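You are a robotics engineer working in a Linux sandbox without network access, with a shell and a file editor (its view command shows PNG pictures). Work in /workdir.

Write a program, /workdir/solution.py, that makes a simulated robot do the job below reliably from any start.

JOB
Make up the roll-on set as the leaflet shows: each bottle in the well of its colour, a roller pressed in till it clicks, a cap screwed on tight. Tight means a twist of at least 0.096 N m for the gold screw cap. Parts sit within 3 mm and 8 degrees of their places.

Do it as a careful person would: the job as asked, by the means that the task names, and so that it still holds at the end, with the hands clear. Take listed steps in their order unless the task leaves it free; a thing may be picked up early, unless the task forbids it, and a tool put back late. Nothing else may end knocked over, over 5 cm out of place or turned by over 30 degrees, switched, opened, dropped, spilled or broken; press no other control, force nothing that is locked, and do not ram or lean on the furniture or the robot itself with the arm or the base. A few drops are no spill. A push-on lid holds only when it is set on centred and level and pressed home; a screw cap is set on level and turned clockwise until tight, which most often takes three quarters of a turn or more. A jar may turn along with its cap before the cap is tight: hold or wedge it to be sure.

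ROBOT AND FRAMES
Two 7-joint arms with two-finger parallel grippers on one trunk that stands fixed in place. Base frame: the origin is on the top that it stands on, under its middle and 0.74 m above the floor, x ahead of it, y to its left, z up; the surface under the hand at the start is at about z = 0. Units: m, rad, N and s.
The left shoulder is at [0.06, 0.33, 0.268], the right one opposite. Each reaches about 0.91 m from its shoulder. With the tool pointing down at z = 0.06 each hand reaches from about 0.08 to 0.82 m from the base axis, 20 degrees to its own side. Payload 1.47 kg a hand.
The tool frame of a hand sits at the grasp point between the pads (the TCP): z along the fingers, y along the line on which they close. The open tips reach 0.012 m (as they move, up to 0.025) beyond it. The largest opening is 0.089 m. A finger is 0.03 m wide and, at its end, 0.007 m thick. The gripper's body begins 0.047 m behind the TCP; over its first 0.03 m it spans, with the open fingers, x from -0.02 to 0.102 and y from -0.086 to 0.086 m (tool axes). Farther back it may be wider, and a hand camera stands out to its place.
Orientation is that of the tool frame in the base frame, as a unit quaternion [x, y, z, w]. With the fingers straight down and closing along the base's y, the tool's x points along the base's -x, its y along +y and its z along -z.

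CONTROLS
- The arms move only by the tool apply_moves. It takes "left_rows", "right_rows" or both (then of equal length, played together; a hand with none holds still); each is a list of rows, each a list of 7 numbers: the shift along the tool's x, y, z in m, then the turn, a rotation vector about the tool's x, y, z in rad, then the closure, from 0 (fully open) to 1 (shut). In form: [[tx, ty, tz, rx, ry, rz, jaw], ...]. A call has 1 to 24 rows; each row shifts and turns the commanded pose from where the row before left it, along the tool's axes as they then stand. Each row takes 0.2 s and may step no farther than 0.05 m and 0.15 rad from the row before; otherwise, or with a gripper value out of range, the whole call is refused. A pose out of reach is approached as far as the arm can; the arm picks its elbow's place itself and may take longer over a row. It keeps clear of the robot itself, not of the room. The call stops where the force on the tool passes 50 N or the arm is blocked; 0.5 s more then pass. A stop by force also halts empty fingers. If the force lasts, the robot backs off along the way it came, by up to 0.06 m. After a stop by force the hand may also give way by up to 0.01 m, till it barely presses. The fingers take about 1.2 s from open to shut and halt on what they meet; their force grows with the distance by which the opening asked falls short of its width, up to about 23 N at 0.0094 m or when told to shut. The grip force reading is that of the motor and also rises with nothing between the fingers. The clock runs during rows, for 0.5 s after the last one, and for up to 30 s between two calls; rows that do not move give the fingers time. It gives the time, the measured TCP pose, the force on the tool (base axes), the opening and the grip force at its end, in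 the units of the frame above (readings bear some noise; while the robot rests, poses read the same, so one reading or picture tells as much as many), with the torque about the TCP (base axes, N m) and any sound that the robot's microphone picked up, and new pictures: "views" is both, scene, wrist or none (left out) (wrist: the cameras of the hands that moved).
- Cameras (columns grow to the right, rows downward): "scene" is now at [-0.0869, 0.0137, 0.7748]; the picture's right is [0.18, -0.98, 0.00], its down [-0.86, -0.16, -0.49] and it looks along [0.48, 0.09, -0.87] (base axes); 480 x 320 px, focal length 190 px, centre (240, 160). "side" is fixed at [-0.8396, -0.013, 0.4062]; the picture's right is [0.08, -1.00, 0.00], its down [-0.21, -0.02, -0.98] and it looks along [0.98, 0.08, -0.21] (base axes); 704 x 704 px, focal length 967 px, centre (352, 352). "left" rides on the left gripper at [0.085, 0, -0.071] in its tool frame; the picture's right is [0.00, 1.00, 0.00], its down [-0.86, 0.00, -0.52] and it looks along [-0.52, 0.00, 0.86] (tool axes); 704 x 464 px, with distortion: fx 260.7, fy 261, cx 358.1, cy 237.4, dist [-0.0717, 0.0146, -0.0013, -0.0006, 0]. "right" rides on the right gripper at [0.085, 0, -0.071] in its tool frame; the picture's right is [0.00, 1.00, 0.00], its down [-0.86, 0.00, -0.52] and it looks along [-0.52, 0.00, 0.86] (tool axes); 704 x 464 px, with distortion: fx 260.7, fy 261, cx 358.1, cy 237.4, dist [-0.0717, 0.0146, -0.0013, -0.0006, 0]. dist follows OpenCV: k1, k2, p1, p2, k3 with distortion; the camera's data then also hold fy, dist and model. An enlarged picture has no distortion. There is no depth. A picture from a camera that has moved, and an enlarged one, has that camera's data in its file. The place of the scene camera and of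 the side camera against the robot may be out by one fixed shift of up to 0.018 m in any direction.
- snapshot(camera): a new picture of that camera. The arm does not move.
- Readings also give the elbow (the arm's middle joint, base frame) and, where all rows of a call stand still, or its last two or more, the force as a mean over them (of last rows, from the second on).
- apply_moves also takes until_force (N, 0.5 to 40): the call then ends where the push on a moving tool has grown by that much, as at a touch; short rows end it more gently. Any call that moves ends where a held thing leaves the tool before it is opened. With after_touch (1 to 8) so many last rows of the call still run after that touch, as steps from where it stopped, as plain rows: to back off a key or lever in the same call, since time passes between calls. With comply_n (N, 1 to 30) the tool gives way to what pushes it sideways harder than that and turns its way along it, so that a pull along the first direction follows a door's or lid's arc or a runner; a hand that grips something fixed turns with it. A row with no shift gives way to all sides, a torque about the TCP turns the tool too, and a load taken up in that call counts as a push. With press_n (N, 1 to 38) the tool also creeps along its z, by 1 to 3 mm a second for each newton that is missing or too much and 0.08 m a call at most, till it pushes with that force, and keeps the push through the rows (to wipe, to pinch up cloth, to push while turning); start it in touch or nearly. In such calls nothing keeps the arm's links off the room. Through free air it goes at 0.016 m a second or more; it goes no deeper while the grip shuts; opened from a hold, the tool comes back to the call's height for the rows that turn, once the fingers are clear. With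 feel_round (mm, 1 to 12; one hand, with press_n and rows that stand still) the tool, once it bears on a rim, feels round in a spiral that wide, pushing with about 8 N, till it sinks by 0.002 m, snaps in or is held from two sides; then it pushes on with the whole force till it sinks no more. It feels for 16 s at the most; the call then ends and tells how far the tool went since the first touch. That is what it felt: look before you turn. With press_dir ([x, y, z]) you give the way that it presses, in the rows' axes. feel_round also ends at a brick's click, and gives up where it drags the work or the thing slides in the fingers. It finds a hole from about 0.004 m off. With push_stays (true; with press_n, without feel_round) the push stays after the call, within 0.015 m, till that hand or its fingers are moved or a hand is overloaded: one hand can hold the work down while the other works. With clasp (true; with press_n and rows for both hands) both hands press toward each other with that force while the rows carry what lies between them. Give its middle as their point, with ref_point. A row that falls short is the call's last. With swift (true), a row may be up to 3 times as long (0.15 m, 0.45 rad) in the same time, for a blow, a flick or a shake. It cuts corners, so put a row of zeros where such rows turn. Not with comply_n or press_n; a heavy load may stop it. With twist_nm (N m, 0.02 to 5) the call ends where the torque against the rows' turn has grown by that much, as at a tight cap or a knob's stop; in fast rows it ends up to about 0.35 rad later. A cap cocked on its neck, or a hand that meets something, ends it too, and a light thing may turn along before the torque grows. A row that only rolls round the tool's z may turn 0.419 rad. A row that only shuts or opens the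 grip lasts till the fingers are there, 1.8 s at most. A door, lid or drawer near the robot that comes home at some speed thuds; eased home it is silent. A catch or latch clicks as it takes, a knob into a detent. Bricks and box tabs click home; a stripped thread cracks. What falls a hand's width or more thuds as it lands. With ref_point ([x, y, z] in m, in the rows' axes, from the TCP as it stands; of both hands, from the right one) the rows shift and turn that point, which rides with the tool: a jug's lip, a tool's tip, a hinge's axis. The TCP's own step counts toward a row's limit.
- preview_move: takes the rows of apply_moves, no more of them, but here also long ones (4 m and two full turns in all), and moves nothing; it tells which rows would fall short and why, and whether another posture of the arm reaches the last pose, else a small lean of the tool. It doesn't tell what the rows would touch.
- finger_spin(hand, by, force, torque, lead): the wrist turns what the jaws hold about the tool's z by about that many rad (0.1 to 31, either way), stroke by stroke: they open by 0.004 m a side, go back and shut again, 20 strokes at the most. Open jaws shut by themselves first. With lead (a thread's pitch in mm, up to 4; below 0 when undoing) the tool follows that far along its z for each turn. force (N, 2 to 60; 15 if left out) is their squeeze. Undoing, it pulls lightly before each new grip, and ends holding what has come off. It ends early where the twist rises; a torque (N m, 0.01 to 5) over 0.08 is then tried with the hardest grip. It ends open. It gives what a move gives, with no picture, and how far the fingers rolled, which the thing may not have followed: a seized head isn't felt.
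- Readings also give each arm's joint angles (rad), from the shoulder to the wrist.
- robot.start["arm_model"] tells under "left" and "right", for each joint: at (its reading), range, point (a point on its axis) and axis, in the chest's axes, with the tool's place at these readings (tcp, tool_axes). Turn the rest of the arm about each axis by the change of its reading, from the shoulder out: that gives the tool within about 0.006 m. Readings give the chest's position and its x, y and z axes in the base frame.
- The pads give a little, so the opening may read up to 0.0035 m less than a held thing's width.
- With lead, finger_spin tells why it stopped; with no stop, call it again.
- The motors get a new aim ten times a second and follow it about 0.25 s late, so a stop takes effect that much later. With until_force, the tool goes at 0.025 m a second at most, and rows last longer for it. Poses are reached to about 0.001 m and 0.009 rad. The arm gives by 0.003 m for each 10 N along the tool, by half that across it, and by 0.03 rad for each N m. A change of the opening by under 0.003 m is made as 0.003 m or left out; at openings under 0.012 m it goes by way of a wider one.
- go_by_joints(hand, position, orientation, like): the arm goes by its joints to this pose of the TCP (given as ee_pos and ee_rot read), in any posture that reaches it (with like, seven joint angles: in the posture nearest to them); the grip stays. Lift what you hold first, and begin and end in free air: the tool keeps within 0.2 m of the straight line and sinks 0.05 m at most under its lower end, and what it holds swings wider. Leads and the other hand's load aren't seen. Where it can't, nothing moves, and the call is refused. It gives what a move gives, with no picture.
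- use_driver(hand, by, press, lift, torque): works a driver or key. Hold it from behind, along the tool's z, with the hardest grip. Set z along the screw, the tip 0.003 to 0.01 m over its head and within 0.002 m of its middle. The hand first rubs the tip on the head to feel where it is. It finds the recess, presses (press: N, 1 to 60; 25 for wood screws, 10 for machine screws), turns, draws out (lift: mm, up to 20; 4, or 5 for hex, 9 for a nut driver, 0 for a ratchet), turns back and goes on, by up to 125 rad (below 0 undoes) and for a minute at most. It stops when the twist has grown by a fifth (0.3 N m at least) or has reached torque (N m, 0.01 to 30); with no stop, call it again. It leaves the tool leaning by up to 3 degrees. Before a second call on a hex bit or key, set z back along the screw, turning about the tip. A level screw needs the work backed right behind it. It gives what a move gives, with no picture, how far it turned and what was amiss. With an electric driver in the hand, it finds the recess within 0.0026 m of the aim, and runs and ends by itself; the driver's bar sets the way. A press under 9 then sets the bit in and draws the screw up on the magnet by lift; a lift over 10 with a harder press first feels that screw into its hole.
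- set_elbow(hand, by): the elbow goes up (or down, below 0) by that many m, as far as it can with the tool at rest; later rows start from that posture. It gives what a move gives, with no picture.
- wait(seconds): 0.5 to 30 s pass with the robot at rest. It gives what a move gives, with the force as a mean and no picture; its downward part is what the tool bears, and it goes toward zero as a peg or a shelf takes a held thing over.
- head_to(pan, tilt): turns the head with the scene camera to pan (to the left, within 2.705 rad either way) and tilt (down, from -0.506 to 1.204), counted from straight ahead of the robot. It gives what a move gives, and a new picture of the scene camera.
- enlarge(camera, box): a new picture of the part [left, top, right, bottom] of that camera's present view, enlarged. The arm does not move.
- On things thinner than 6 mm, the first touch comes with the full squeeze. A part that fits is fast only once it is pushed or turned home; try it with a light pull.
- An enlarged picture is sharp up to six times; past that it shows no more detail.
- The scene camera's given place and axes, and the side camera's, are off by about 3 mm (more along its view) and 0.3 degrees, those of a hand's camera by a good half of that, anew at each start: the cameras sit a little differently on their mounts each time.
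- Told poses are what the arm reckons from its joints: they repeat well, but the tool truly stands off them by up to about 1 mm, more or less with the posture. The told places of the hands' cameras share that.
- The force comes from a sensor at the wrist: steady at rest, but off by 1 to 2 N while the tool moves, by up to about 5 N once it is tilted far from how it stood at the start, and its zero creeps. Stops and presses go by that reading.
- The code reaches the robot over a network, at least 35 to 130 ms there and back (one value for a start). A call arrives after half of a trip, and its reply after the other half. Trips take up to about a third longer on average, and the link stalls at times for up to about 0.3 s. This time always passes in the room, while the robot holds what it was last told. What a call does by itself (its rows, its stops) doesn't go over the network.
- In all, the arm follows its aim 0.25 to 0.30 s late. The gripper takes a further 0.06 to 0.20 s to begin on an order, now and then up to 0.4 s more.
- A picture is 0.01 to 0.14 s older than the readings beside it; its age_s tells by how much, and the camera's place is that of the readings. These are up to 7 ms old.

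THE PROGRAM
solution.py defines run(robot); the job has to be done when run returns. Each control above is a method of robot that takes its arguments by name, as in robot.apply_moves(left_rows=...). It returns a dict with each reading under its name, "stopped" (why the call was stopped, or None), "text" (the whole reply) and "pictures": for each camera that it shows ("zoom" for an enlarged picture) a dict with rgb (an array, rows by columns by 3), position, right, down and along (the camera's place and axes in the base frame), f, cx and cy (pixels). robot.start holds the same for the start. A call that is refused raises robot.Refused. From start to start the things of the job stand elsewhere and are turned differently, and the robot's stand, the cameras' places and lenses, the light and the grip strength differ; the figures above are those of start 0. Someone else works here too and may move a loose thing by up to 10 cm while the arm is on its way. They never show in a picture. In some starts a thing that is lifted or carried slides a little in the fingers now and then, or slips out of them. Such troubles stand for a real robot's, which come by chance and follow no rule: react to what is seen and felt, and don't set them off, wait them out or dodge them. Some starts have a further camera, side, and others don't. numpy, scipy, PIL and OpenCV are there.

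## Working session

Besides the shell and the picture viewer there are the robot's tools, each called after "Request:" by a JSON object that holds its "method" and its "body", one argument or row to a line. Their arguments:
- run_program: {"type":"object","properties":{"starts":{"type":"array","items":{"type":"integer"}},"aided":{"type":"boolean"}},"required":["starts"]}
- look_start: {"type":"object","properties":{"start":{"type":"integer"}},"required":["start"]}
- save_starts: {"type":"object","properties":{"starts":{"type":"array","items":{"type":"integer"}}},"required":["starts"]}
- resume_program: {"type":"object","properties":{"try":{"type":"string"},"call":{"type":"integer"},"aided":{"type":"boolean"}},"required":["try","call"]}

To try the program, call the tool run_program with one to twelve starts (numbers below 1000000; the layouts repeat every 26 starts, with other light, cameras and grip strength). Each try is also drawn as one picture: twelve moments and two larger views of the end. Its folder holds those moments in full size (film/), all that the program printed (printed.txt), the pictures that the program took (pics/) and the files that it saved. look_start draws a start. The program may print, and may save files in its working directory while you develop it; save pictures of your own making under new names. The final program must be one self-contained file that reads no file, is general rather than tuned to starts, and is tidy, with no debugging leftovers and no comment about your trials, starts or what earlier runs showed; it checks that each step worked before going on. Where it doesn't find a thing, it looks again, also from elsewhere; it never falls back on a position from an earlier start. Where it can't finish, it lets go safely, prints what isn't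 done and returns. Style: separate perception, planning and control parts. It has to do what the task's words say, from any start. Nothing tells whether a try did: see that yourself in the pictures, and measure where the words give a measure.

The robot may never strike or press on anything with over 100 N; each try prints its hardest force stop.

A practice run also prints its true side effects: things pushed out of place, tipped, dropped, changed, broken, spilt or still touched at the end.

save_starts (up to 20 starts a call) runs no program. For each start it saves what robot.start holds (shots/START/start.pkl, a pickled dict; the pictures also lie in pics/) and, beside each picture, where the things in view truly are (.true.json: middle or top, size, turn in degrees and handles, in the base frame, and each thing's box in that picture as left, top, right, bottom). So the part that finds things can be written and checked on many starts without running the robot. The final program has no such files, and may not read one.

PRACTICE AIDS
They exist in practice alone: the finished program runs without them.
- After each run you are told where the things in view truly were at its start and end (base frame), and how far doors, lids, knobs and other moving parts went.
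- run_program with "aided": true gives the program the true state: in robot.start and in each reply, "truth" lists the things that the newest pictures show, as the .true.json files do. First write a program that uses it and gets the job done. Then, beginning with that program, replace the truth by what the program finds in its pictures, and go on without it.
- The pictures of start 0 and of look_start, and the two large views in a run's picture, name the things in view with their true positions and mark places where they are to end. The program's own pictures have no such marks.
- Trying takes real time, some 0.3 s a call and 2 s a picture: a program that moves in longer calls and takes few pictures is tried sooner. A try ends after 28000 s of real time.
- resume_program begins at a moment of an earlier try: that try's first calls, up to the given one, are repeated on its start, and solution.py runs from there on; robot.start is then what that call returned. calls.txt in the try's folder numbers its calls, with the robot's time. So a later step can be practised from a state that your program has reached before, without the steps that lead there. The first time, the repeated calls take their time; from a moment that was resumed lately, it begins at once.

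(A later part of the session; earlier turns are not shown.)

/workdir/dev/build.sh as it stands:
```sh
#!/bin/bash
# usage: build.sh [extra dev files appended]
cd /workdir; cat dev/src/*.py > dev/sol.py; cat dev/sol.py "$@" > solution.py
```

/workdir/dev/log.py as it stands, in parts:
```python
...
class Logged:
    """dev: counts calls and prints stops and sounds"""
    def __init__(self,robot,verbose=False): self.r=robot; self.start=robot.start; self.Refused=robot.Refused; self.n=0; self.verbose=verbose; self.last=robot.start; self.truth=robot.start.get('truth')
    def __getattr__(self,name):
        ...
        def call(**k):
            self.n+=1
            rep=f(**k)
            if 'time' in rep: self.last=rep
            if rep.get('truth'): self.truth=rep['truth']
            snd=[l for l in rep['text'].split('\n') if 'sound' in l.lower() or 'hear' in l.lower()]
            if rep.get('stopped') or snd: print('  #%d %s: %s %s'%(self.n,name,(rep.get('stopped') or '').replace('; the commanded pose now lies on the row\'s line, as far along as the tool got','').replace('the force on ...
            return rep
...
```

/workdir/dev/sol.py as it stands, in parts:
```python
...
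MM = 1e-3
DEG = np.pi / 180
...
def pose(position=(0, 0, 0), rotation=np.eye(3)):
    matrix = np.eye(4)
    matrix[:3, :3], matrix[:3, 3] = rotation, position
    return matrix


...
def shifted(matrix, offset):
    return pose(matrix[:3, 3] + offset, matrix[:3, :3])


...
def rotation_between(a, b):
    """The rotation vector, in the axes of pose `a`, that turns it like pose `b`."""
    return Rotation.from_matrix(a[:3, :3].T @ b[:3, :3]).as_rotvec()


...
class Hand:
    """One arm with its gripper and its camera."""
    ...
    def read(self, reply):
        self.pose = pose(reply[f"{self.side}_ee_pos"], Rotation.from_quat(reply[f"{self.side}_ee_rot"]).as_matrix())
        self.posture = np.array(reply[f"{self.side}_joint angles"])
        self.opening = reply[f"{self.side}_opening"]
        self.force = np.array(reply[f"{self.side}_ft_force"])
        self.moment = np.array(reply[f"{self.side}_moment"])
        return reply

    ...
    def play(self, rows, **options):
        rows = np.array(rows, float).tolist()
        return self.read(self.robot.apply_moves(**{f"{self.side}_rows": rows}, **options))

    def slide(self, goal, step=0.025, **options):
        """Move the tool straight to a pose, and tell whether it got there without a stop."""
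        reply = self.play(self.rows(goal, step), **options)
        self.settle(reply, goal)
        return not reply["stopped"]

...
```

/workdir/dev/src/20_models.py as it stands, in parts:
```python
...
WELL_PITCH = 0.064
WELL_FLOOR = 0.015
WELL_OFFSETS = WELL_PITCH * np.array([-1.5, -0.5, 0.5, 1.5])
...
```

Request:
{"method": "run_program", "body": {
  "starts": [0],
  "aided": true
}}

```text
start 0: the program ran to its end; ended at 130 s after 116 calls; force stops 0; side effects: none; picture: runs/013_start0/film.png
truly, at the start (base frame, m): purple roll-on bottle middle [0.515, 0.125, 0.014], turned -111.0 degrees; blue roll-on bottle middle [0.506, 0.377, 0.042], turned -155.0 degrees; green roll-on bottle middle [0.197, -0.107, 0.042], turned 68.0 degrees; red roll-on bottle middle [0.392, 0.03, 0.014], turned 139.0 degrees; roller ball insert middle [0.55, 0.215, 0.008], turned 30.0 degrees; roller ball insert middle [0.393, 0.312, 0.009], turned -177.0 degrees; roller ball insert middle [0.317, -0.034, 0.009], turned -140.0 degrees; roller ball insert middle [0.168, -0.159, 0.008], turned -6.0 degrees; gold screw cap middle [0.587, 0.378, 0.022], turned 45.0 degrees; gold screw cap middle [0.603, 0.307, 0.022], turned -43.0 degrees; gold screw cap middle [0.139, 0.074, 0.016], turned 107.0 degrees; gold screw cap middle [0.114, -0.066, 0.022], turned -118.0 degrees; roll-on set leaflet middle [0.556, -0.018, 0.133], turned -134.0 degrees; marble oil stand middle [0.339, 0.134, 0.024], turned -135.0 degrees; roll-on board middle [0.339, 0.134, 0.011], turned -135.0 degrees
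truly, at the end (base frame, m): purple roll-on bottle middle [0.515, 0.125, 0.014], turned -111.0 degrees; blue roll-on bottle middle [0.506, 0.377, 0.042], turned -155.0 degrees; green roll-on bottle middle [0.317, 0.112, 0.052], turned 135.0 degrees; red roll-on bottle middle [0.272, 0.067, 0.052], turned 45.0 degrees; roller ball insert middle [0.55, 0.215, 0.008], turned 30.0 degrees; roller ball insert middle [0.393, 0.312, 0.009], turned -176.0 degrees; roller ball insert middle [0.317, -0.034, 0.009], turned -140.0 degrees; roller ball insert middle [0.168, -0.159, 0.008], turned -6.0 degrees; gold screw cap middle [0.587, 0.378, 0.022], turned 45.0 degrees; gold screw cap middle [0.603, 0.307, 0.022], turned -42.0 degrees; gold screw cap middle [0.139, 0.074, 0.016], turned 107.0 degrees; gold screw cap middle [0.114, -0.066, 0.022], turned -118.0 degrees; marble oil stand middle [0.339, 0.134, 0.024], turned -135.0 degrees; roll-on board middle [0.339, 0.134, 0.011], turned -135.0 degrees
survey 49 23.8 leaflet ['red', 'green', 'blue', 'purple', 'pale', 'pale', 'pale', 'pale', 'gold', 'gold', 'gold', 'gold'] [array([ 0.0001, -0.0007, -0.0015]), array([0.0013, 0.0008, 0.0006])]
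fetched 56 right 0.0281 [0.     0.     0.0273]
load [0.     0.     0.0273] [0.0005 0.0001 0.0264] [ 0.0246 -0.0009 -0.9997] (array([-0.0061,  0.9475,  1.2863]), 0, 135.0)
board [-1.7401  0.3809  0.0003] [ 0.0002  0.     -0.2153]
above [ 0.4995 -0.1741 -0.2482] [-0.2 -0.1 -0.5]
  #61 apply_moves: stopped in row 11 (right hand): FORCE 
down [ 0.2995 -0.3741  4.9518] [-0.2 -0.6  1.1] [0.   0.05 0.  ]
  #63 apply_moves: stopped in row 6 (right hand): FORCE 
(1, 0, 0) [ 0.3532  0.4952 -0.2   ] [-1.2729  0.1405 -0.1   ]
  #65 apply_moves: stopped in row 7 (right hand): FORCE 
(-1, 0, 0) [-1.2019 -0.213   0.3   ] [ 0.3533  0.3538 -0.4   ]
  #67 apply_moves: stopped in row 5 (right hand): FORCE 
(0, 1, 0) [ 0.2117  0.6366 -0.4   ] [-0.07   -0.9193 -0.3   ]
  #69 apply_moves: stopped in row 5 (right hand): FORCE 
(0, -1, 0) [-0.3533 -0.3538  0.7   ] [-0.0006  0.8485 -0.2   ]
(array([-0.3612,  0.9879, -3.9998]), 0, 135.0)
fetched 96 left 0.0281 [-0.0002  0.0007  0.027 ]
load [-0.0002  0.0007  0.027 ] [-0.0002  0.0001  0.0273] [ 0.0028  0.0002 -1.    ] (array([ 0.9092, -1.1364,  1.6708]), 1, 45.0)
board [ 0.378  -1.8225  0.0001] [0.0001 0.0001 0.3669]
above [-0.5334 -0.2671 -0.1851] [ 0.1 -0.3 -0.5]
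  #102 apply_moves: stopped in row 4 (left hand): FORCE 
down [-0.4334  0.4329 22.4149] [-0.6  0.3  0.6] [0.04 0.   0.01]
(1, 0, 0) [ 3.6018 -0.7982  0.7   ] [-0.2844 -0.2812 -0.3   ]
(-1, 0, 0) [-4.1028 -0.2597  0.4   ] [ 0.2109 -0.2133  0.4   ]
(0, 1, 0) [0.6536 3.0369 0.2   ] [-0.2133 -0.2109 -0.4   ]
(0, -1, 0) [ 0.5409 -4.3872 -0.1   ] [-0.0008 -0.1414 -0.5   ]
(array([ 0.1637, -1.489 , -3.9996]), 0, 45.0)
```

```bash
cd /workdir/runs/013_start0; cat printed.txt | cut -c1-200
```

```text
survey 49 23.8 leaflet ['red', 'green', 'blue', 'purple', 'pale', 'pale', 'pale', 'pale', 'gold', 'gold', 'gold', 'gold'] [array([ 0.0001, -0.0007, -0.0015]), array([0.0013, 0.0008, 0.0006])]
fetched 56 right 0.0281 [0.     0.     0.0273]
load [0.     0.     0.0273] [0.0005 0.0001 0.0264] [ 0.0246 -0.0009 -0.9997] (array([-0.0061,  0.9475,  1.2863]), 0, 135.0)
board [-1.7401  0.3809  0.0003] [ 0.0002  0.     -0.2153]
above [ 0.4995 -0.1741 -0.2482] [-0.2 -0.1 -0.5]
  #61 apply_moves: stopped in row 11 (right hand): FORCE 
down [ 0.2995 -0.3741  4.9518] [-0.2 -0.6  1.1] [0.   0.05 0.  ]
  #63 apply_moves: stopped in row 6 (right hand): FORCE 
(1, 0, 0) [ 0.3532  0.4952 -0.2   ] [-1.2729  0.1405 -0.1   ]
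  #65 apply_moves: stopped in row 7 (right hand): FORCE 
(-1, 0, 0) [-1.2019 -0.213   0.3   ] [ 0.3533  0.3538 -0.4   ]
  #67 apply_moves: stopped in row 5 (right hand): FORCE 
(0, 1, 0) [ 0.2117  0.6366 -0.4   ] [-0.07   -0.9193 -0.3   ]
  #69 apply_moves: stopped in row 5 (right hand): FORCE 
(0, -1, 0) [-0.3533 -0.3538  0.7   ] [-0.0006  0.8485 -0.2   ]
(array([-0.3612,  0.9879, -3.9998]), 0, 135.0)
fetched 96 left 0.0281 [-0.0002  0.0007  0.027 ]
load [-0.0002  0.0007  0.027 ] [-0.0002  0.0001  0.0273] [ 0.0028  0.0002 -1.    ] (array([ 0.9092, -1.1364,  1.6708]), 1, 45.0)
board [ 0.378  -1.8225  0.0001] [0.0001 0.0001 0.3669]
above [-0.5334 -0.2671 -0.1851] [ 0.1 -0.3 -0.5]
  #102 apply_moves: stopped in row 4 (left hand): FORCE 
down [-0.4334  0.4329 22.4149] [-0.6  0.3  0.6] [0.04 0.   0.01]
(1, 0, 0) [ 3.6018 -0.7982  0.7   ] [-0.2844 -0.2812 -0.3   ]
(-1, 0, 0) [-4.1028 -0.2597  0.4   ] [ 0.2109 -0.2133  0.4   ]
(0, 1, 0) [0.6536 3.0369 0.2   ] [-0.2133 -0.2109 -0.4   ]
(0, -1, 0) [ 0.5409 -4.3872 -0.1   ] [-0.0008 -0.1414 -0.5   ]
(array([ 0.1637, -1.489 , -3.9996]), 0, 45.0)
```

```bash
cd /workdir/dev; sed -i 's/^WELL_FLOOR = 0.015/WELL_FLOOR = 0.019/' src/20_models.py; cat >> log.py <<'E'
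def bare_hand(robot,side):
    R=Logged(robot); h=Hand.__new__(Hand); h.robot,h.side=R,side; h.read(robot.start); h.aim=h.pose; h.asked_opening=0; h.load=None
    return R,h
def tail(R): return ' | '.join(l for l in R.last['text'].split('\n') if not l.startswith(('left','right','chest','head','time')))
E
cat > e6.py <<'E'
def run(robot):
    print(list(robot.start))
    R,h=bare_hand(robot,'left'); top=h.pose
    still=lambda n:[[0,0,0,0,0,0,1]]*n
    for off in ((0,0),(0.001,0),(-0.001,0.001),(0.003,0)):
        start=shifted(top,(*off,-0.004))
        for mode in ('comply','press','presscomply','feel'):
            h.aim=h.pose; h.slide(shifted(h.pose,(0,0,start[2,3]-h.pose[2,3]))); h.slide(start); t0=R.last['time']
            if mode=='comply': h.slide(shifted(start,-0.023*Z),step=0.0015,comply_n=1,until_force=14)
            if mode=='press': h.play(still(12),press_n=10)
            if mode=='presscomply': h.play(still(12),press_n=8,comply_n=1)
            if mode=='feel': h.play(still(3),press_n=10,feel_round=4)
            print(off,mode,((h.pose[:3,3]-top[:3,3])*1e3).round(1),(rotation_between(top,h.pose)/DEG).round(1),h.force,h.opening,round(R.last['time']-t0,1),tail(R)[:260] if mode=='feel' else '')
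E
./build.sh dev/log.py dev/e6.py; grep -n "" ../runs/013_start0/calls.txt | sed -n '99,103p'
```

```text
99:99 106.5 s enlarge
100:100 106.7 s enlarge
101:101 108.0 s apply_moves
102:102 109.4 s apply_moves
103:103 110.2 s apply_moves
```

Request:
{"method": "resume_program", "body": {
  "try": "013_start0",
  "call": 101
}}

```text
start 0: the program ran to its end; ended at 215 s after 48 calls; force stops 0; side effects: oils red is still touched; picture: runs/014_start0/film.png
truly, at the start (base frame, m): purple roll-on bottle middle [0.515, 0.125, 0.014], turned -111.0 degrees; blue roll-on bottle middle [0.506, 0.377, 0.042], turned -155.0 degrees; green roll-on bottle middle [0.197, -0.107, 0.042], turned 68.0 degrees; red roll-on bottle middle [0.392, 0.03, 0.014], turned 139.0 degrees; roller ball insert middle [0.55, 0.215, 0.008], turned 30.0 degrees; roller ball insert middle [0.393, 0.312, 0.009], turned -177.0 degrees; roller ball insert middle [0.317, -0.034, 0.009], turned -140.0 degrees; roller ball insert middle [0.168, -0.159, 0.008], turned -6.0 degrees; gold screw cap middle [0.587, 0.378, 0.022], turned 45.0 degrees; gold screw cap middle [0.603, 0.307, 0.022], turned -43.0 degrees; gold screw cap middle [0.139, 0.074, 0.016], turned 107.0 degrees; gold screw cap middle [0.114, -0.066, 0.022], turned -118.0 degrees; roll-on set leaflet middle [0.556, -0.018, 0.133], turned -134.0 degrees; marble oil stand middle [0.339, 0.134, 0.024], turned -135.0 degrees; roll-on board middle [0.339, 0.134, 0.011], turned -135.0 degrees
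truly, at the end (base frame, m): purple roll-on bottle middle [0.515, 0.125, 0.014], turned -111.0 degrees; blue roll-on bottle middle [0.506, 0.377, 0.042], turned -155.0 degrees; green roll-on bottle middle [0.316, 0.113, 0.052], turned 134.0 degrees; red roll-on bottle middle [0.269, 0.068, 0.053], turned 44.0 degrees; roller ball insert middle [0.55, 0.215, 0.008], turned 30.0 degrees; roller ball insert middle [0.393, 0.312, 0.009], turned -143.0 degrees; roller ball insert middle [0.317, -0.034, 0.009], turned -140.0 degrees; roller ball insert middle [0.168, -0.159, 0.008], turned -6.0 degrees; gold screw cap middle [0.587, 0.378, 0.022], turned 45.0 degrees; gold screw cap middle [0.603, 0.307, 0.022], turned -43.0 degrees; gold screw cap middle [0.139, 0.074, 0.016], turned 107.0 degrees; gold screw cap middle [0.114, -0.066, 0.022], turned -118.0 degrees; marble oil stand middle [0.338, 0.136, 0.024], turned -136.0 degrees; roll-on board middle [0.339, 0.134, 0.011], turned -135.0 degrees; roll-on set leaflet middle [0.556, -0.018, 0.133], turned -134.0 degrees
  0.1 -7.9] [-0.  -0.1 -0.2] [-0.2  0.3 -0.3] 0.0281 2.0 
(0, 0) press [  0.3  -0.6 -24.6] [-0.1 -0.5 -0.2] [-2.   2.4  8.8] 0.0281 3.0 
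(0, 0) presscomply [ -0.2   0.4 -24.6] [ 0.   0.1 -0.1] [-0.2  0.1  7.8] 0.0281 3.0 
  #12 apply_moves: stopped in row 3 (left hand): it sank and bears again, or is held from two sides; the commanded pose is now the measured one 
(0, 0) feel [ -0.3  -0.7 -24.5] [ 0.6 -2.1 -1.1] [0.1 0.3 1.8] 0.0281 16.5 the left tool went since the first touch: [-0.0001, -0.0013, 0.0002] | stopped in row 3 (left hand): it sank and bears again, or is held from two sides; the commanded pose is now the measured one
  #15 apply_moves: stopped in row 6 (left hand): FORCE 
(0.001, 0) comply [ 0.4  0.3 -6.4] [ 0.3 -0.1  0. ] [-0.8  0.8  0.2] 0.0281 1.8 
(0.001, 0) press [ 2.5 -1.8 -5.2] [ 0.1  0.2 -0.1] [-1.3  1.8  8.5] 0.0281 3.0 
(0.001, 0) presscomply [ 1.6 -0.6 -5.2] [0.1 0.5 0. ] [-0.7 -0.4  7.7] 0.0281 3.0 
(0.001, 0) feel [ -2.4   0.7 -24.8] [ 1.  -0.4 -0.6] [5.9 0.  8.2] 0.0281 18.2 the left tool went since the first touch: [-0.0021, -0.0005, 0.0001]
(-0.001, 0.001) comply [ -2.5   1.5 -24.8] [-0.1 -0.7 -0.2] [ 1.6  1.2 12.1] 0.0281 3.8 
(-0.001, 0.001) press [ -2.6   2.2 -24.9] [-0.1 -0.6  0.1] [-2.1  0.8  9.5] 0.0281 3.0 
(-0.001, 0.001) presscomply [ -2.7   2.6 -24.8] [0.1 0.2 0.1] [-0.1 -0.6  5.9] 0.0281 3.0 
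  #36 apply_moves: stopped in row 3 (left hand): it sank and bears again, or is held from two sides; the commanded pose is now the measured one 
(-0.001, 0.001) feel [ -2.6   2.7 -24.8] [ 0.1 -0.3  0.1] [0.1 0.3 0.7] 0.0281 3.1 the left tool went since the first touch: [-0.0003, 0.0005, -0.0175] | stopped in row 3 (left hand): it sank and bears again, or is held from two sides; the commanded pose is now the measured one
  #39 apply_moves: stopped in row 7 (left hand): FORCE 
(0.003, 0) comply [ 3.2 -0.8 -4.8] [0.  0.1 0. ] [-0.2  0.1  0.9] 0.0281 1.8 
(0.003, 0) press [ 4.3 -1.3 -5.1] [-0.   0.5  0.1] [-1.7  1.2 10. ] 0.0281 3.0 
(0.003, 0) presscomply [ 4.5 -1.5 -5. ] [-0.1  0.  -0. ] [-0.3 -0.6  7.1] 0.0281 3.0 
  #48 apply_moves: stopped in row 3 (left hand): it sank and bears again, or is held from two sides; the commanded pose is now the measured one 
(0.003, 0) feel [ -1.2   1.1 -24.8] [ 0.  -2.6 -0. ] [ 0.  -0.1  1.2] 0.0281 9.0 the left tool went since the first touch: [-0.0046, 0.0014, -0.0197] | stopped in row 3 (left hand): it sank and bears again, or is held from two sides; the commanded pose is now the measured one
```

```bash
cd /workdir/dev; cat > e6.py <<'E'
def run(robot):
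    R,h=bare_hand(robot,'left'); top=h.pose; R.quiet=True
    still=lambda n:[[0,0,0,0,0,0,1]]*n
    def goto(p): h.aim=h.pose; h.slide(shifted(h.pose,(0,0,p[2,3]-h.pose[2,3]))); h.slide(p)
    goto(shifted(top,(0,0,-0.004))); h.play(still(12),press_n=8,comply_n=1); h.aim=h.pose
    h.slide(shifted(h.pose,0.005*Z)); mid=h.aim; ext=[]
    for d in np.array(((1,1,0),(-1,-1,0),(1,-1,0),(-1,1,0)))/2**.5:
        h.slide(shifted(mid,d*0.003),step=0.0002,until_force=1.5); ext.append(h.pose[:3,3]); h.slide(mid)
    c=np.mean(ext,0); print('ext',((np.array(ext)-top[:3,3])*1e3).round(1).tolist())
    centre=pose((c[0],c[1],top[2,3]),top[:3,:3])
    for off in ((1.2,0),(-1.2,0),(0,1.2),(0,-1.2),(1.4,1.4),(-1.4,-1.4),(1.4,-1.4),(-1.4,1.4)):
        start=shifted(centre,np.array((*off,-3))*MM); out=[]
        for mode in ('comply','p4c','touch'):
            goto(start); t0=R.last['time']; f0,m0=h.force,h.moment; at=(h.pose[:2,3]-centre[:2,3])*1e3
            if mode=='comply': h.slide(shifted(start,-0.008*Z),step=0.00034,comply_n=1,until_force=12)
            if mode=='p4c': h.play(still(15),press_n=4,comply_n=1)
            if mode=='touch': h.play(still(6),press_n=5)
            out.append('%s %s>%s'%(mode,at.round(1),((h.pose[:3,3]-centre[:3,3])*1e3).round(1)))
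        F,M=h.force-f0,h.moment-m0; M=M-np.cross((0,0,-0.060),F)
        print(off,' '.join(out),'F',F.round(1),'at',(np.array([-M[1],M[0]])/max(F[2],1)*1e3).round(0))
E
sed -i "s/if rep.get('stopped') or snd: print/if (rep.get('stopped') or snd) and not self.quiet: print/; s/self.n=0; self.verbose/self.n=0; self.quiet=False; self.verbose/" log.py; ./build.sh dev/log.py dev/e6.py
```

```text
(no output)
```

Request:
{"method": "resume_program", "body": {
  "try": "013_start0",
  "call": 101
}}

```text
start 0: the program ran to its end; ended at 249 s after 84 calls; force stops 0; side effects: oils red is still touched; picture: runs/015_start0/film.png
truly, at the start (base frame, m): purple roll-on bottle middle [0.515, 0.125, 0.014], turned -111.0 degrees; blue roll-on bottle middle [0.506, 0.377, 0.042], turned -155.0 degrees; green roll-on bottle middle [0.197, -0.107, 0.042], turned 68.0 degrees; red roll-on bottle middle [0.392, 0.03, 0.014], turned 139.0 degrees; roller ball insert middle [0.55, 0.215, 0.008], turned 30.0 degrees; roller ball insert middle [0.393, 0.312, 0.009], turned -177.0 degrees; roller ball insert middle [0.317, -0.034, 0.009], turned -140.0 degrees; roller ball insert middle [0.168, -0.159, 0.008], turned -6.0 degrees; gold screw cap middle [0.587, 0.378, 0.022], turned 45.0 degrees; gold screw cap middle [0.603, 0.307, 0.022], turned -43.0 degrees; gold screw cap middle [0.139, 0.074, 0.016], turned 107.0 degrees; gold screw cap middle [0.114, -0.066, 0.022], turned -118.0 degrees; roll-on set leaflet middle [0.556, -0.018, 0.133], turned -134.0 degrees; marble oil stand middle [0.339, 0.134, 0.024], turned -135.0 degrees; roll-on board middle [0.339, 0.134, 0.011], turned -135.0 degrees
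truly, at the end (base frame, m): purple roll-on bottle middle [0.515, 0.125, 0.014], turned -111.0 degrees; blue roll-on bottle middle [0.506, 0.377, 0.042], turned -155.0 degrees; green roll-on bottle middle [0.317, 0.112, 0.052], turned 135.0 degrees; red roll-on bottle middle [0.271, 0.067, 0.065], turned 44.0 degrees; roller ball insert middle [0.55, 0.215, 0.008], turned 30.0 degrees; roller ball insert middle [0.393, 0.312, 0.009], turned -148.0 degrees; roller ball insert middle [0.317, -0.034, 0.009], turned -140.0 degrees; roller ball insert middle [0.168, -0.159, 0.008], turned -6.0 degrees; gold screw cap middle [0.587, 0.378, 0.022], turned 45.0 degrees; gold screw cap middle [0.603, 0.307, 0.022], turned -42.0 degrees; gold screw cap middle [0.139, 0.074, 0.016], turned 107.0 degrees; gold screw cap middle [0.114, -0.066, 0.022], turned -118.0 degrees; marble oil stand middle [0.339, 0.134, 0.024], turned -135.0 degrees; roll-on board middle [0.339, 0.134, 0.011], turned -135.0 degrees; roll-on set leaflet middle [0.556, -0.018, 0.133], turned -134.0 degrees
ext [[0.0, 0.8, -22.6], [-0.8, 0.4, -19.4], [-0.2, 0.0, -20.3], [-0.3, 1.2, -19.0]]
(1.2, 0) comply [ 1.  -0.2]>[ 0.5 -0.5 -7.4] p4c [1.3 0.1]>[ -0.4   0.2 -11.6] touch [ 1.  -0.6]>[ 1.8 -0.6 -6.5] F [-1.   1.4  3.4] at [21. -7.]
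(-1.2, 0) comply [-1.3  0.5]>[-0.5  0.2 -7.7] p4c [-1.3 -0.1]>[ -0.6   0.  -20. ] touch [-1.   0.2]>[ -1.    0.1 -12. ] F [0.6 0.1 0.8] at [34.  4.]
(0, 1.2) comply [-0.3  1.5]>[-0.4  0.4 -9.4] p4c [-0.6  1.7]>[ -0.4   0.5 -21.3] touch [-0.2  1.8]>[ -0.1   1.1 -10.4] F [-1.  -2.5  1.1] at [64. 18.]
(0, -1.2) comply [ 0.4 -1.1]>[-0.9 -0.5 -8. ] p4c [-0.8 -1.5]>[ -0.5  -0.1 -19.1] touch [-0.3 -1.1]>[ 0.  -1.7 -6.9] F [-1.8  2.1  5.8] at [17. -4.]
(1.4, 1.4) comply [0.8 2.1]>[-0.2  0.5 -8.3] p4c [1.6 1.3]>[  0.4   0.5 -11.9] touch [1.3 1. ]>[ 1.3 -0.1 -6.8] F [-1.7 -1.2  4.5] at [ 7. 20.]
(-1.4, -1.4) comply [-1.5 -0.2]>[-1.   0.7 -8.8] p4c [-1.5 -1.4]>[  0.1   0.1 -13.9] touch [-1.9 -1.1]>[-0.5 -2.  -6.3] F [1.3 2.4 5.1] at [-13.   1.]
(1.4, -1.4) comply [ 0.5 -1.4]>[-0.5  0.1 -9.7] p4c [ 0.9 -1.7]>[ -0.2  -0.2 -12.4] touch [ 1.7 -1.6]>[ 1.7 -1.3 -5.7] F [-1.   1.1  3.1] at [13.  5.]
(-1.4, 1.4) comply [-1.1  0.8]>[ -0.7   0.1 -11. ] p4c [-0.9  1.6]>[ -0.7   0.3 -24.4] touch [-0.8  1.5]>[ -0.6   1.  -11.2] F [ 1.9 -2.   0.9] at [-14.  30.]
```

```bash
cd /workdir; ls; wc -l dev/src/*; cat dev/build.sh; cat dev/src/10_geometry.py dev/src/20_models.py
```

```text
dev
layouts.txt
pics
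runs
shots
solution.py
start0
  145 dev/src/10_geometry.py
  102 dev/src/20_models.py
  225 dev/src/30_view.py
   66 dev/src/32_find.py
  156 dev/src/34_parts.py
   31 dev/src/36_scene.py
  258 dev/src/40_arm.py
  262 dev/src/50_plan.py
  136 dev/src/60_control.py
  204 dev/src/70_job.py
 1585 total
#!/bin/bash
# usage: build.sh [extra dev files appended]
cd /workdir; cat dev/src/*.py > dev/sol.py; cat dev/sol.py "$@" > solution.py
"""Make up the roll-on set: bottles into their wells, rollers pressed in, caps screwed tight.

The file has five parts:
  GEOMETRY    poses, convex solids and the shapes of the things
  PERCEPTION  finding things in pictures by colour and outline
  PLANNING    arm kinematics, clearances, paths, grasps and hand-to-hand passes
  CONTROL     the robot's calls
  JOB         the leaflet's steps, each with its checks and its ways to recover

Lengths are in metres; poses are 4 x 4 matrices in the base frame.
"""
import functools
import itertools
from dataclasses import dataclass, field, replace

import cv2
import numpy as np
from scipy.spatial import ConvexHull
from scipy.spatial.transform import Rotation

# ======================================================================================
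# GEOMETRY
# ======================================================================================

MM = 1e-3
DEG = np.pi / 180
X, Y, Z = np.eye(3)


def norm(v):
    return np.linalg.norm(v, axis=-1)


def unit(v):
    v = np.asarray(v, float)
    return v / np.maximum(norm(v), 1e-12)[..., None]


def pose(position=(0, 0, 0), rotation=np.eye(3)):
    matrix = np.eye(4)
    matrix[:3, :3], matrix[:3, 3] = rotation, position
    return matrix


def turn(axis, angle):
    return Rotation.from_rotvec(np.multiply(axis, angle)).as_matrix()


def frame(z, toward_x):
    """The rotation with this z axis whose x axis points as near to `toward_x` as it can."""
    z = unit(z)
    x = unit(toward_x - z * np.dot(toward_x, z))
    return np.column_stack([x, np.cross(z, x), z])


def heading(angle):
    return np.array([np.cos(angle), np.sin(angle), 0.0])


def inverse(matrix):
    return pose(-matrix[:3, :3].T @ matrix[:3, 3], matrix[:3, :3].T)


def to_world(matrix, points):
    return np.asarray(points) @ matrix[:3, :3].T + matrix[:3, 3]


def to_local(matrix, points):
    return (np.asarray(points) - matrix[:3, 3]) @ matrix[:3, :3]


def shifted(matrix, offset):
    return pose(matrix[:3, 3] + offset, matrix[:3, :3])


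def angle_between(a, b):
    return np.arccos(np.clip(np.dot(unit(a), unit(b)), -1, 1))


def rotation_between(a, b):
    """The rotation vector, in the axes of pose `a`, that turns it like pose `b`."""
    return Rotation.from_matrix(a[:3, :3].T @ b[:3, :3]).as_rotvec()


def between(a, b, share):
    position = a[:3, 3] + share * (b[:3, 3] - a[:3, 3])
    return pose(position, a[:3, :3] @ turn(rotation_between(a, b), share))


class Solid:
    """A rigid shape: a union of convex pieces, each given by its corner points."""

    def __init__(self, *pieces):
        hulls = [ConvexHull(piece) for piece in pieces]
        self.pieces = [hull.points[hull.vertices] for hull in hulls]
        self.planes = [np.unique(hull.equations.round(6), axis=0) for hull in hulls]
        self.corners = np.vstack(self.pieces)
        self.low, self.high = self.corners.min(0), self.corners.max(0)

    def distance(self, points):
        """Signed distance of points from the solid; far out, that from its bounding box."""
        beyond = np.maximum(self.low - points, points - self.high)
        distance = norm(np.maximum(beyond, 0)) + np.minimum(beyond.max(-1), 0)
        near = distance < 0.4 * (self.high - self.low).max()
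        if near.any() and (len(self.planes) > 1 or len(self.planes[0]) > 6):
            by_piece = [(points[near] @ p[:, :3].T + p[:, 3]).max(-1) for p in self.planes]
            distance[near] = np.maximum(distance[near], np.min(by_piece, axis=0))
        return distance


@dataclass(eq=False)
class Body:
    """A solid at a pose."""
    name: str
    solid: Solid
    pose: np.ndarray

    @property
    def centre(self):
        return self.pose[:3, 3]

    @property
    def axis(self):
        return self.pose[:3, 2]

    def distance(self, points):
        return self.solid.distance(to_local(self.pose, points))


def block(x, y, z):
    """Corners of a box that spans these ranges, given in mm."""
    return np.array(list(itertools.product(x, y, z)), float) * MM


def lathe(*profile, sides=32):
    """Corners of a body turned about z from (radius, height) pairs, given in mm."""
    angles = np.arange(sides) * 2 * np.pi / sides
    return np.array([(r * np.cos(a), r * np.sin(a), z) for r, z in profile for a in angles]) * MM


def square(*profile):
    """Corners of a square body from (half width, height) pairs, given in mm."""
    return np.vstack([block((-h, h), (-h, h), (z,)) for h, z in profile])


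# --- The parts. Each has its origin at its middle and its z axis toward its top. ---

BOTTLE = Solid(square((14.1, -33), (14.1, 18.2), (11.8, 21.3)), lathe((9.2, 21), (9.2, 32.5), (8.7, 33)))
ROLLER_SHELL = Solid(lathe((4.6, -12), (5.65, -10.3), (5.65, -3)), lathe((9, -3), (9, -1.4)),
                     lathe((7.1, -1.4), (7.1, 7), (6, 8.1)))
ROLLER = Solid(*ROLLER_SHELL.pieces, lathe(*[(5 * np.cos(a), 7 + 5 * np.sin(a)) for a in np.linspace(0.2, 1.5, 5)]))
FLANGE_UNDERSIDE = -3 * MM
CAP = Solid(lathe((12.5, -16), (13, -15.5), (13, 15.2), (12.2, 16)))


@dataclass(frozen=True, eq=False)
class Kind:
    """A kind of part.

    `shell` is the portion that shows its colour, and `rests` are the tilts at which it can lie or stand.
    The hand that fits it holds it from the top down to the height `upper`; a hand that passes it on
    holds it from the bottom up to `lower`. `widths` are those of its upper, lower and widest portion.
    """
    name: str
    solid: Solid
    shell: Solid
    rests: tuple
    round: bool
    upper: float
    lower: float
    widths: tuple

    @property
    def length(self):
        return 2 * self.solid.high[2]


BOTTLES = Kind("bottle", BOTTLE, BOTTLE, (0, 90 * DEG), False, 2 * MM, -3 * MM, (0.028, 0.028, 0.028))
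ROLLERS = Kind("roller", ROLLER, ROLLER_SHELL, (0, 100.5 * DEG, 180 * DEG), True, -1 * MM, -4.3 * MM, (0.014, 0.011, 0.018))
CAPS = Kind("cap", CAP, CAP, (0, 90 * DEG, 180 * DEG), True, -1 * MM, -4.5 * MM, (0.026, 0.026, 0.026))
OIL_COLOURS = ("red", "green", "blue", "purple")
KIND_OF_COLOUR = {**dict.fromkeys(OIL_COLOURS, BOTTLES), "pale": ROLLERS, "gold": CAPS}


class Part(Body):
    """A part of the set. Its colour tells its kind; `flat` says that it rests on a level surface."""

    def __init__(self, colour, at, flat=False):
        self.colour, self.kind, self.flat = colour, KIND_OF_COLOUR[colour], flat
        super().__init__(f"{colour} {self.kind.name}", self.kind.solid, at)


# --- The board, in its own frame: origin on the table, x along the wells, y to the front. ---

BOARD_TOP = 0.009
RACK_TOP = 0.021
STAND_TOP = 0.039
WELL_PITCH = 0.064
WELL_FLOOR = 0.019
WELL_OFFSETS = WELL_PITCH * np.array([-1.5, -0.5, 0.5, 1.5])
WELL_FRAME = Solid(square((22.75, -0.05), (22.75, 0.05)))
FURNITURE = {
    "table": Solid(block((-600, 605), (-400, 445), (-100, 0))),
    "board": Solid(block((-360, 360), (-75, 75), (-20, 9))),
    "stand": Solid(block((-135, 135), (-38, 38), (0, 39))),
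    "near rack": Solid(block((-270, -170), (23, 57), (0, 21))),
    "far rack": Solid(block((170, 270), (23, 57), (0, 21))),
    "back wall": Solid(block((-2000, 2000), (-600, -400), (-100, 2000))),
    "end wall": Solid(block((602, 800), (-2000, 2000), (-100, 2000))),
}

# --- The leaflet on its easel: origin at the middle of its foot, y to the front. ---

LEAFLET_FOOT = Solid(np.vstack([block((-210, 210), (0,), (0, 2)), block((-210, 210), (-57,), (100,))]))
LEAFLET = Solid(np.vstack([block((-210, 210), (0, -193), (0, 2)), block((-210, 210), (-152,), (265,))]))
UNSEEN = Solid(block((150, 1500), (-1500, 1500), (-100, 268)))

# --- The robot's own fixed parts; the mast turns with the head. ---

MAST = Solid(lathe((50, 0), (50, 47), (43, 90), sides=12), block((-100, 70), (-31, 31), (88, 118)),
             np.vstack([block((-19, 19), (-19, 19), (110,)), block((-145, -100), (-22, 22), (760,))]))
ARM_FOOT = Solid(lathe((65, 0), (65, 10), sides=12), lathe((50, 0), (50, 160), (62, 230), (62, 330), sides=12))

# --- The gripper, in the tool frame. ---

FULL_OPENING = 0.0888
FINGER_HALF_WIDTH = 0.015
CAMERA_MOUNT = pose((0.085, 0, -0.071), frame([-0.5177, 0, 0.8556], Y))


def tip_reach(opening):
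    """How far the fingertips stand beyond the TCP: the fingers swing on links."""
    return np.sqrt(0.0535 ** 2 - ((opening - 0.0179) / 2) ** 2) - 0.028


def finger_plate(inner, outer, half_width, end):
    """Corners of a finger's plate with its rounded end, in mm from the pad's face and from the tip."""
    arc = [(half_width - 3.4 * (1 - np.cos(a)), end - 3.4 * (1 - np.sin(a))) for a in np.linspace(0, np.pi / 2, 5)]
    return np.array([(side * x, y, z) for x, z in arc + [(half_width, -36)] for side in (-1, 1) for y in (inner, outer)]) * MM


def fingers(opening):
    """The two fingers at this opening: pad, plate and backing bar of each."""
    one = [finger_plate(0.3, 2.5, 14.55, -1.6), finger_plate(2.5, 7.55, 15, 0), block((-7, 7), (7.55, 14.5), (-45, -9.2))]
    return Solid(*[(piece + (0, opening / 2, tip_reach(opening))) * (1, side, 1) for side in (-1, 1) for piece in one])
```

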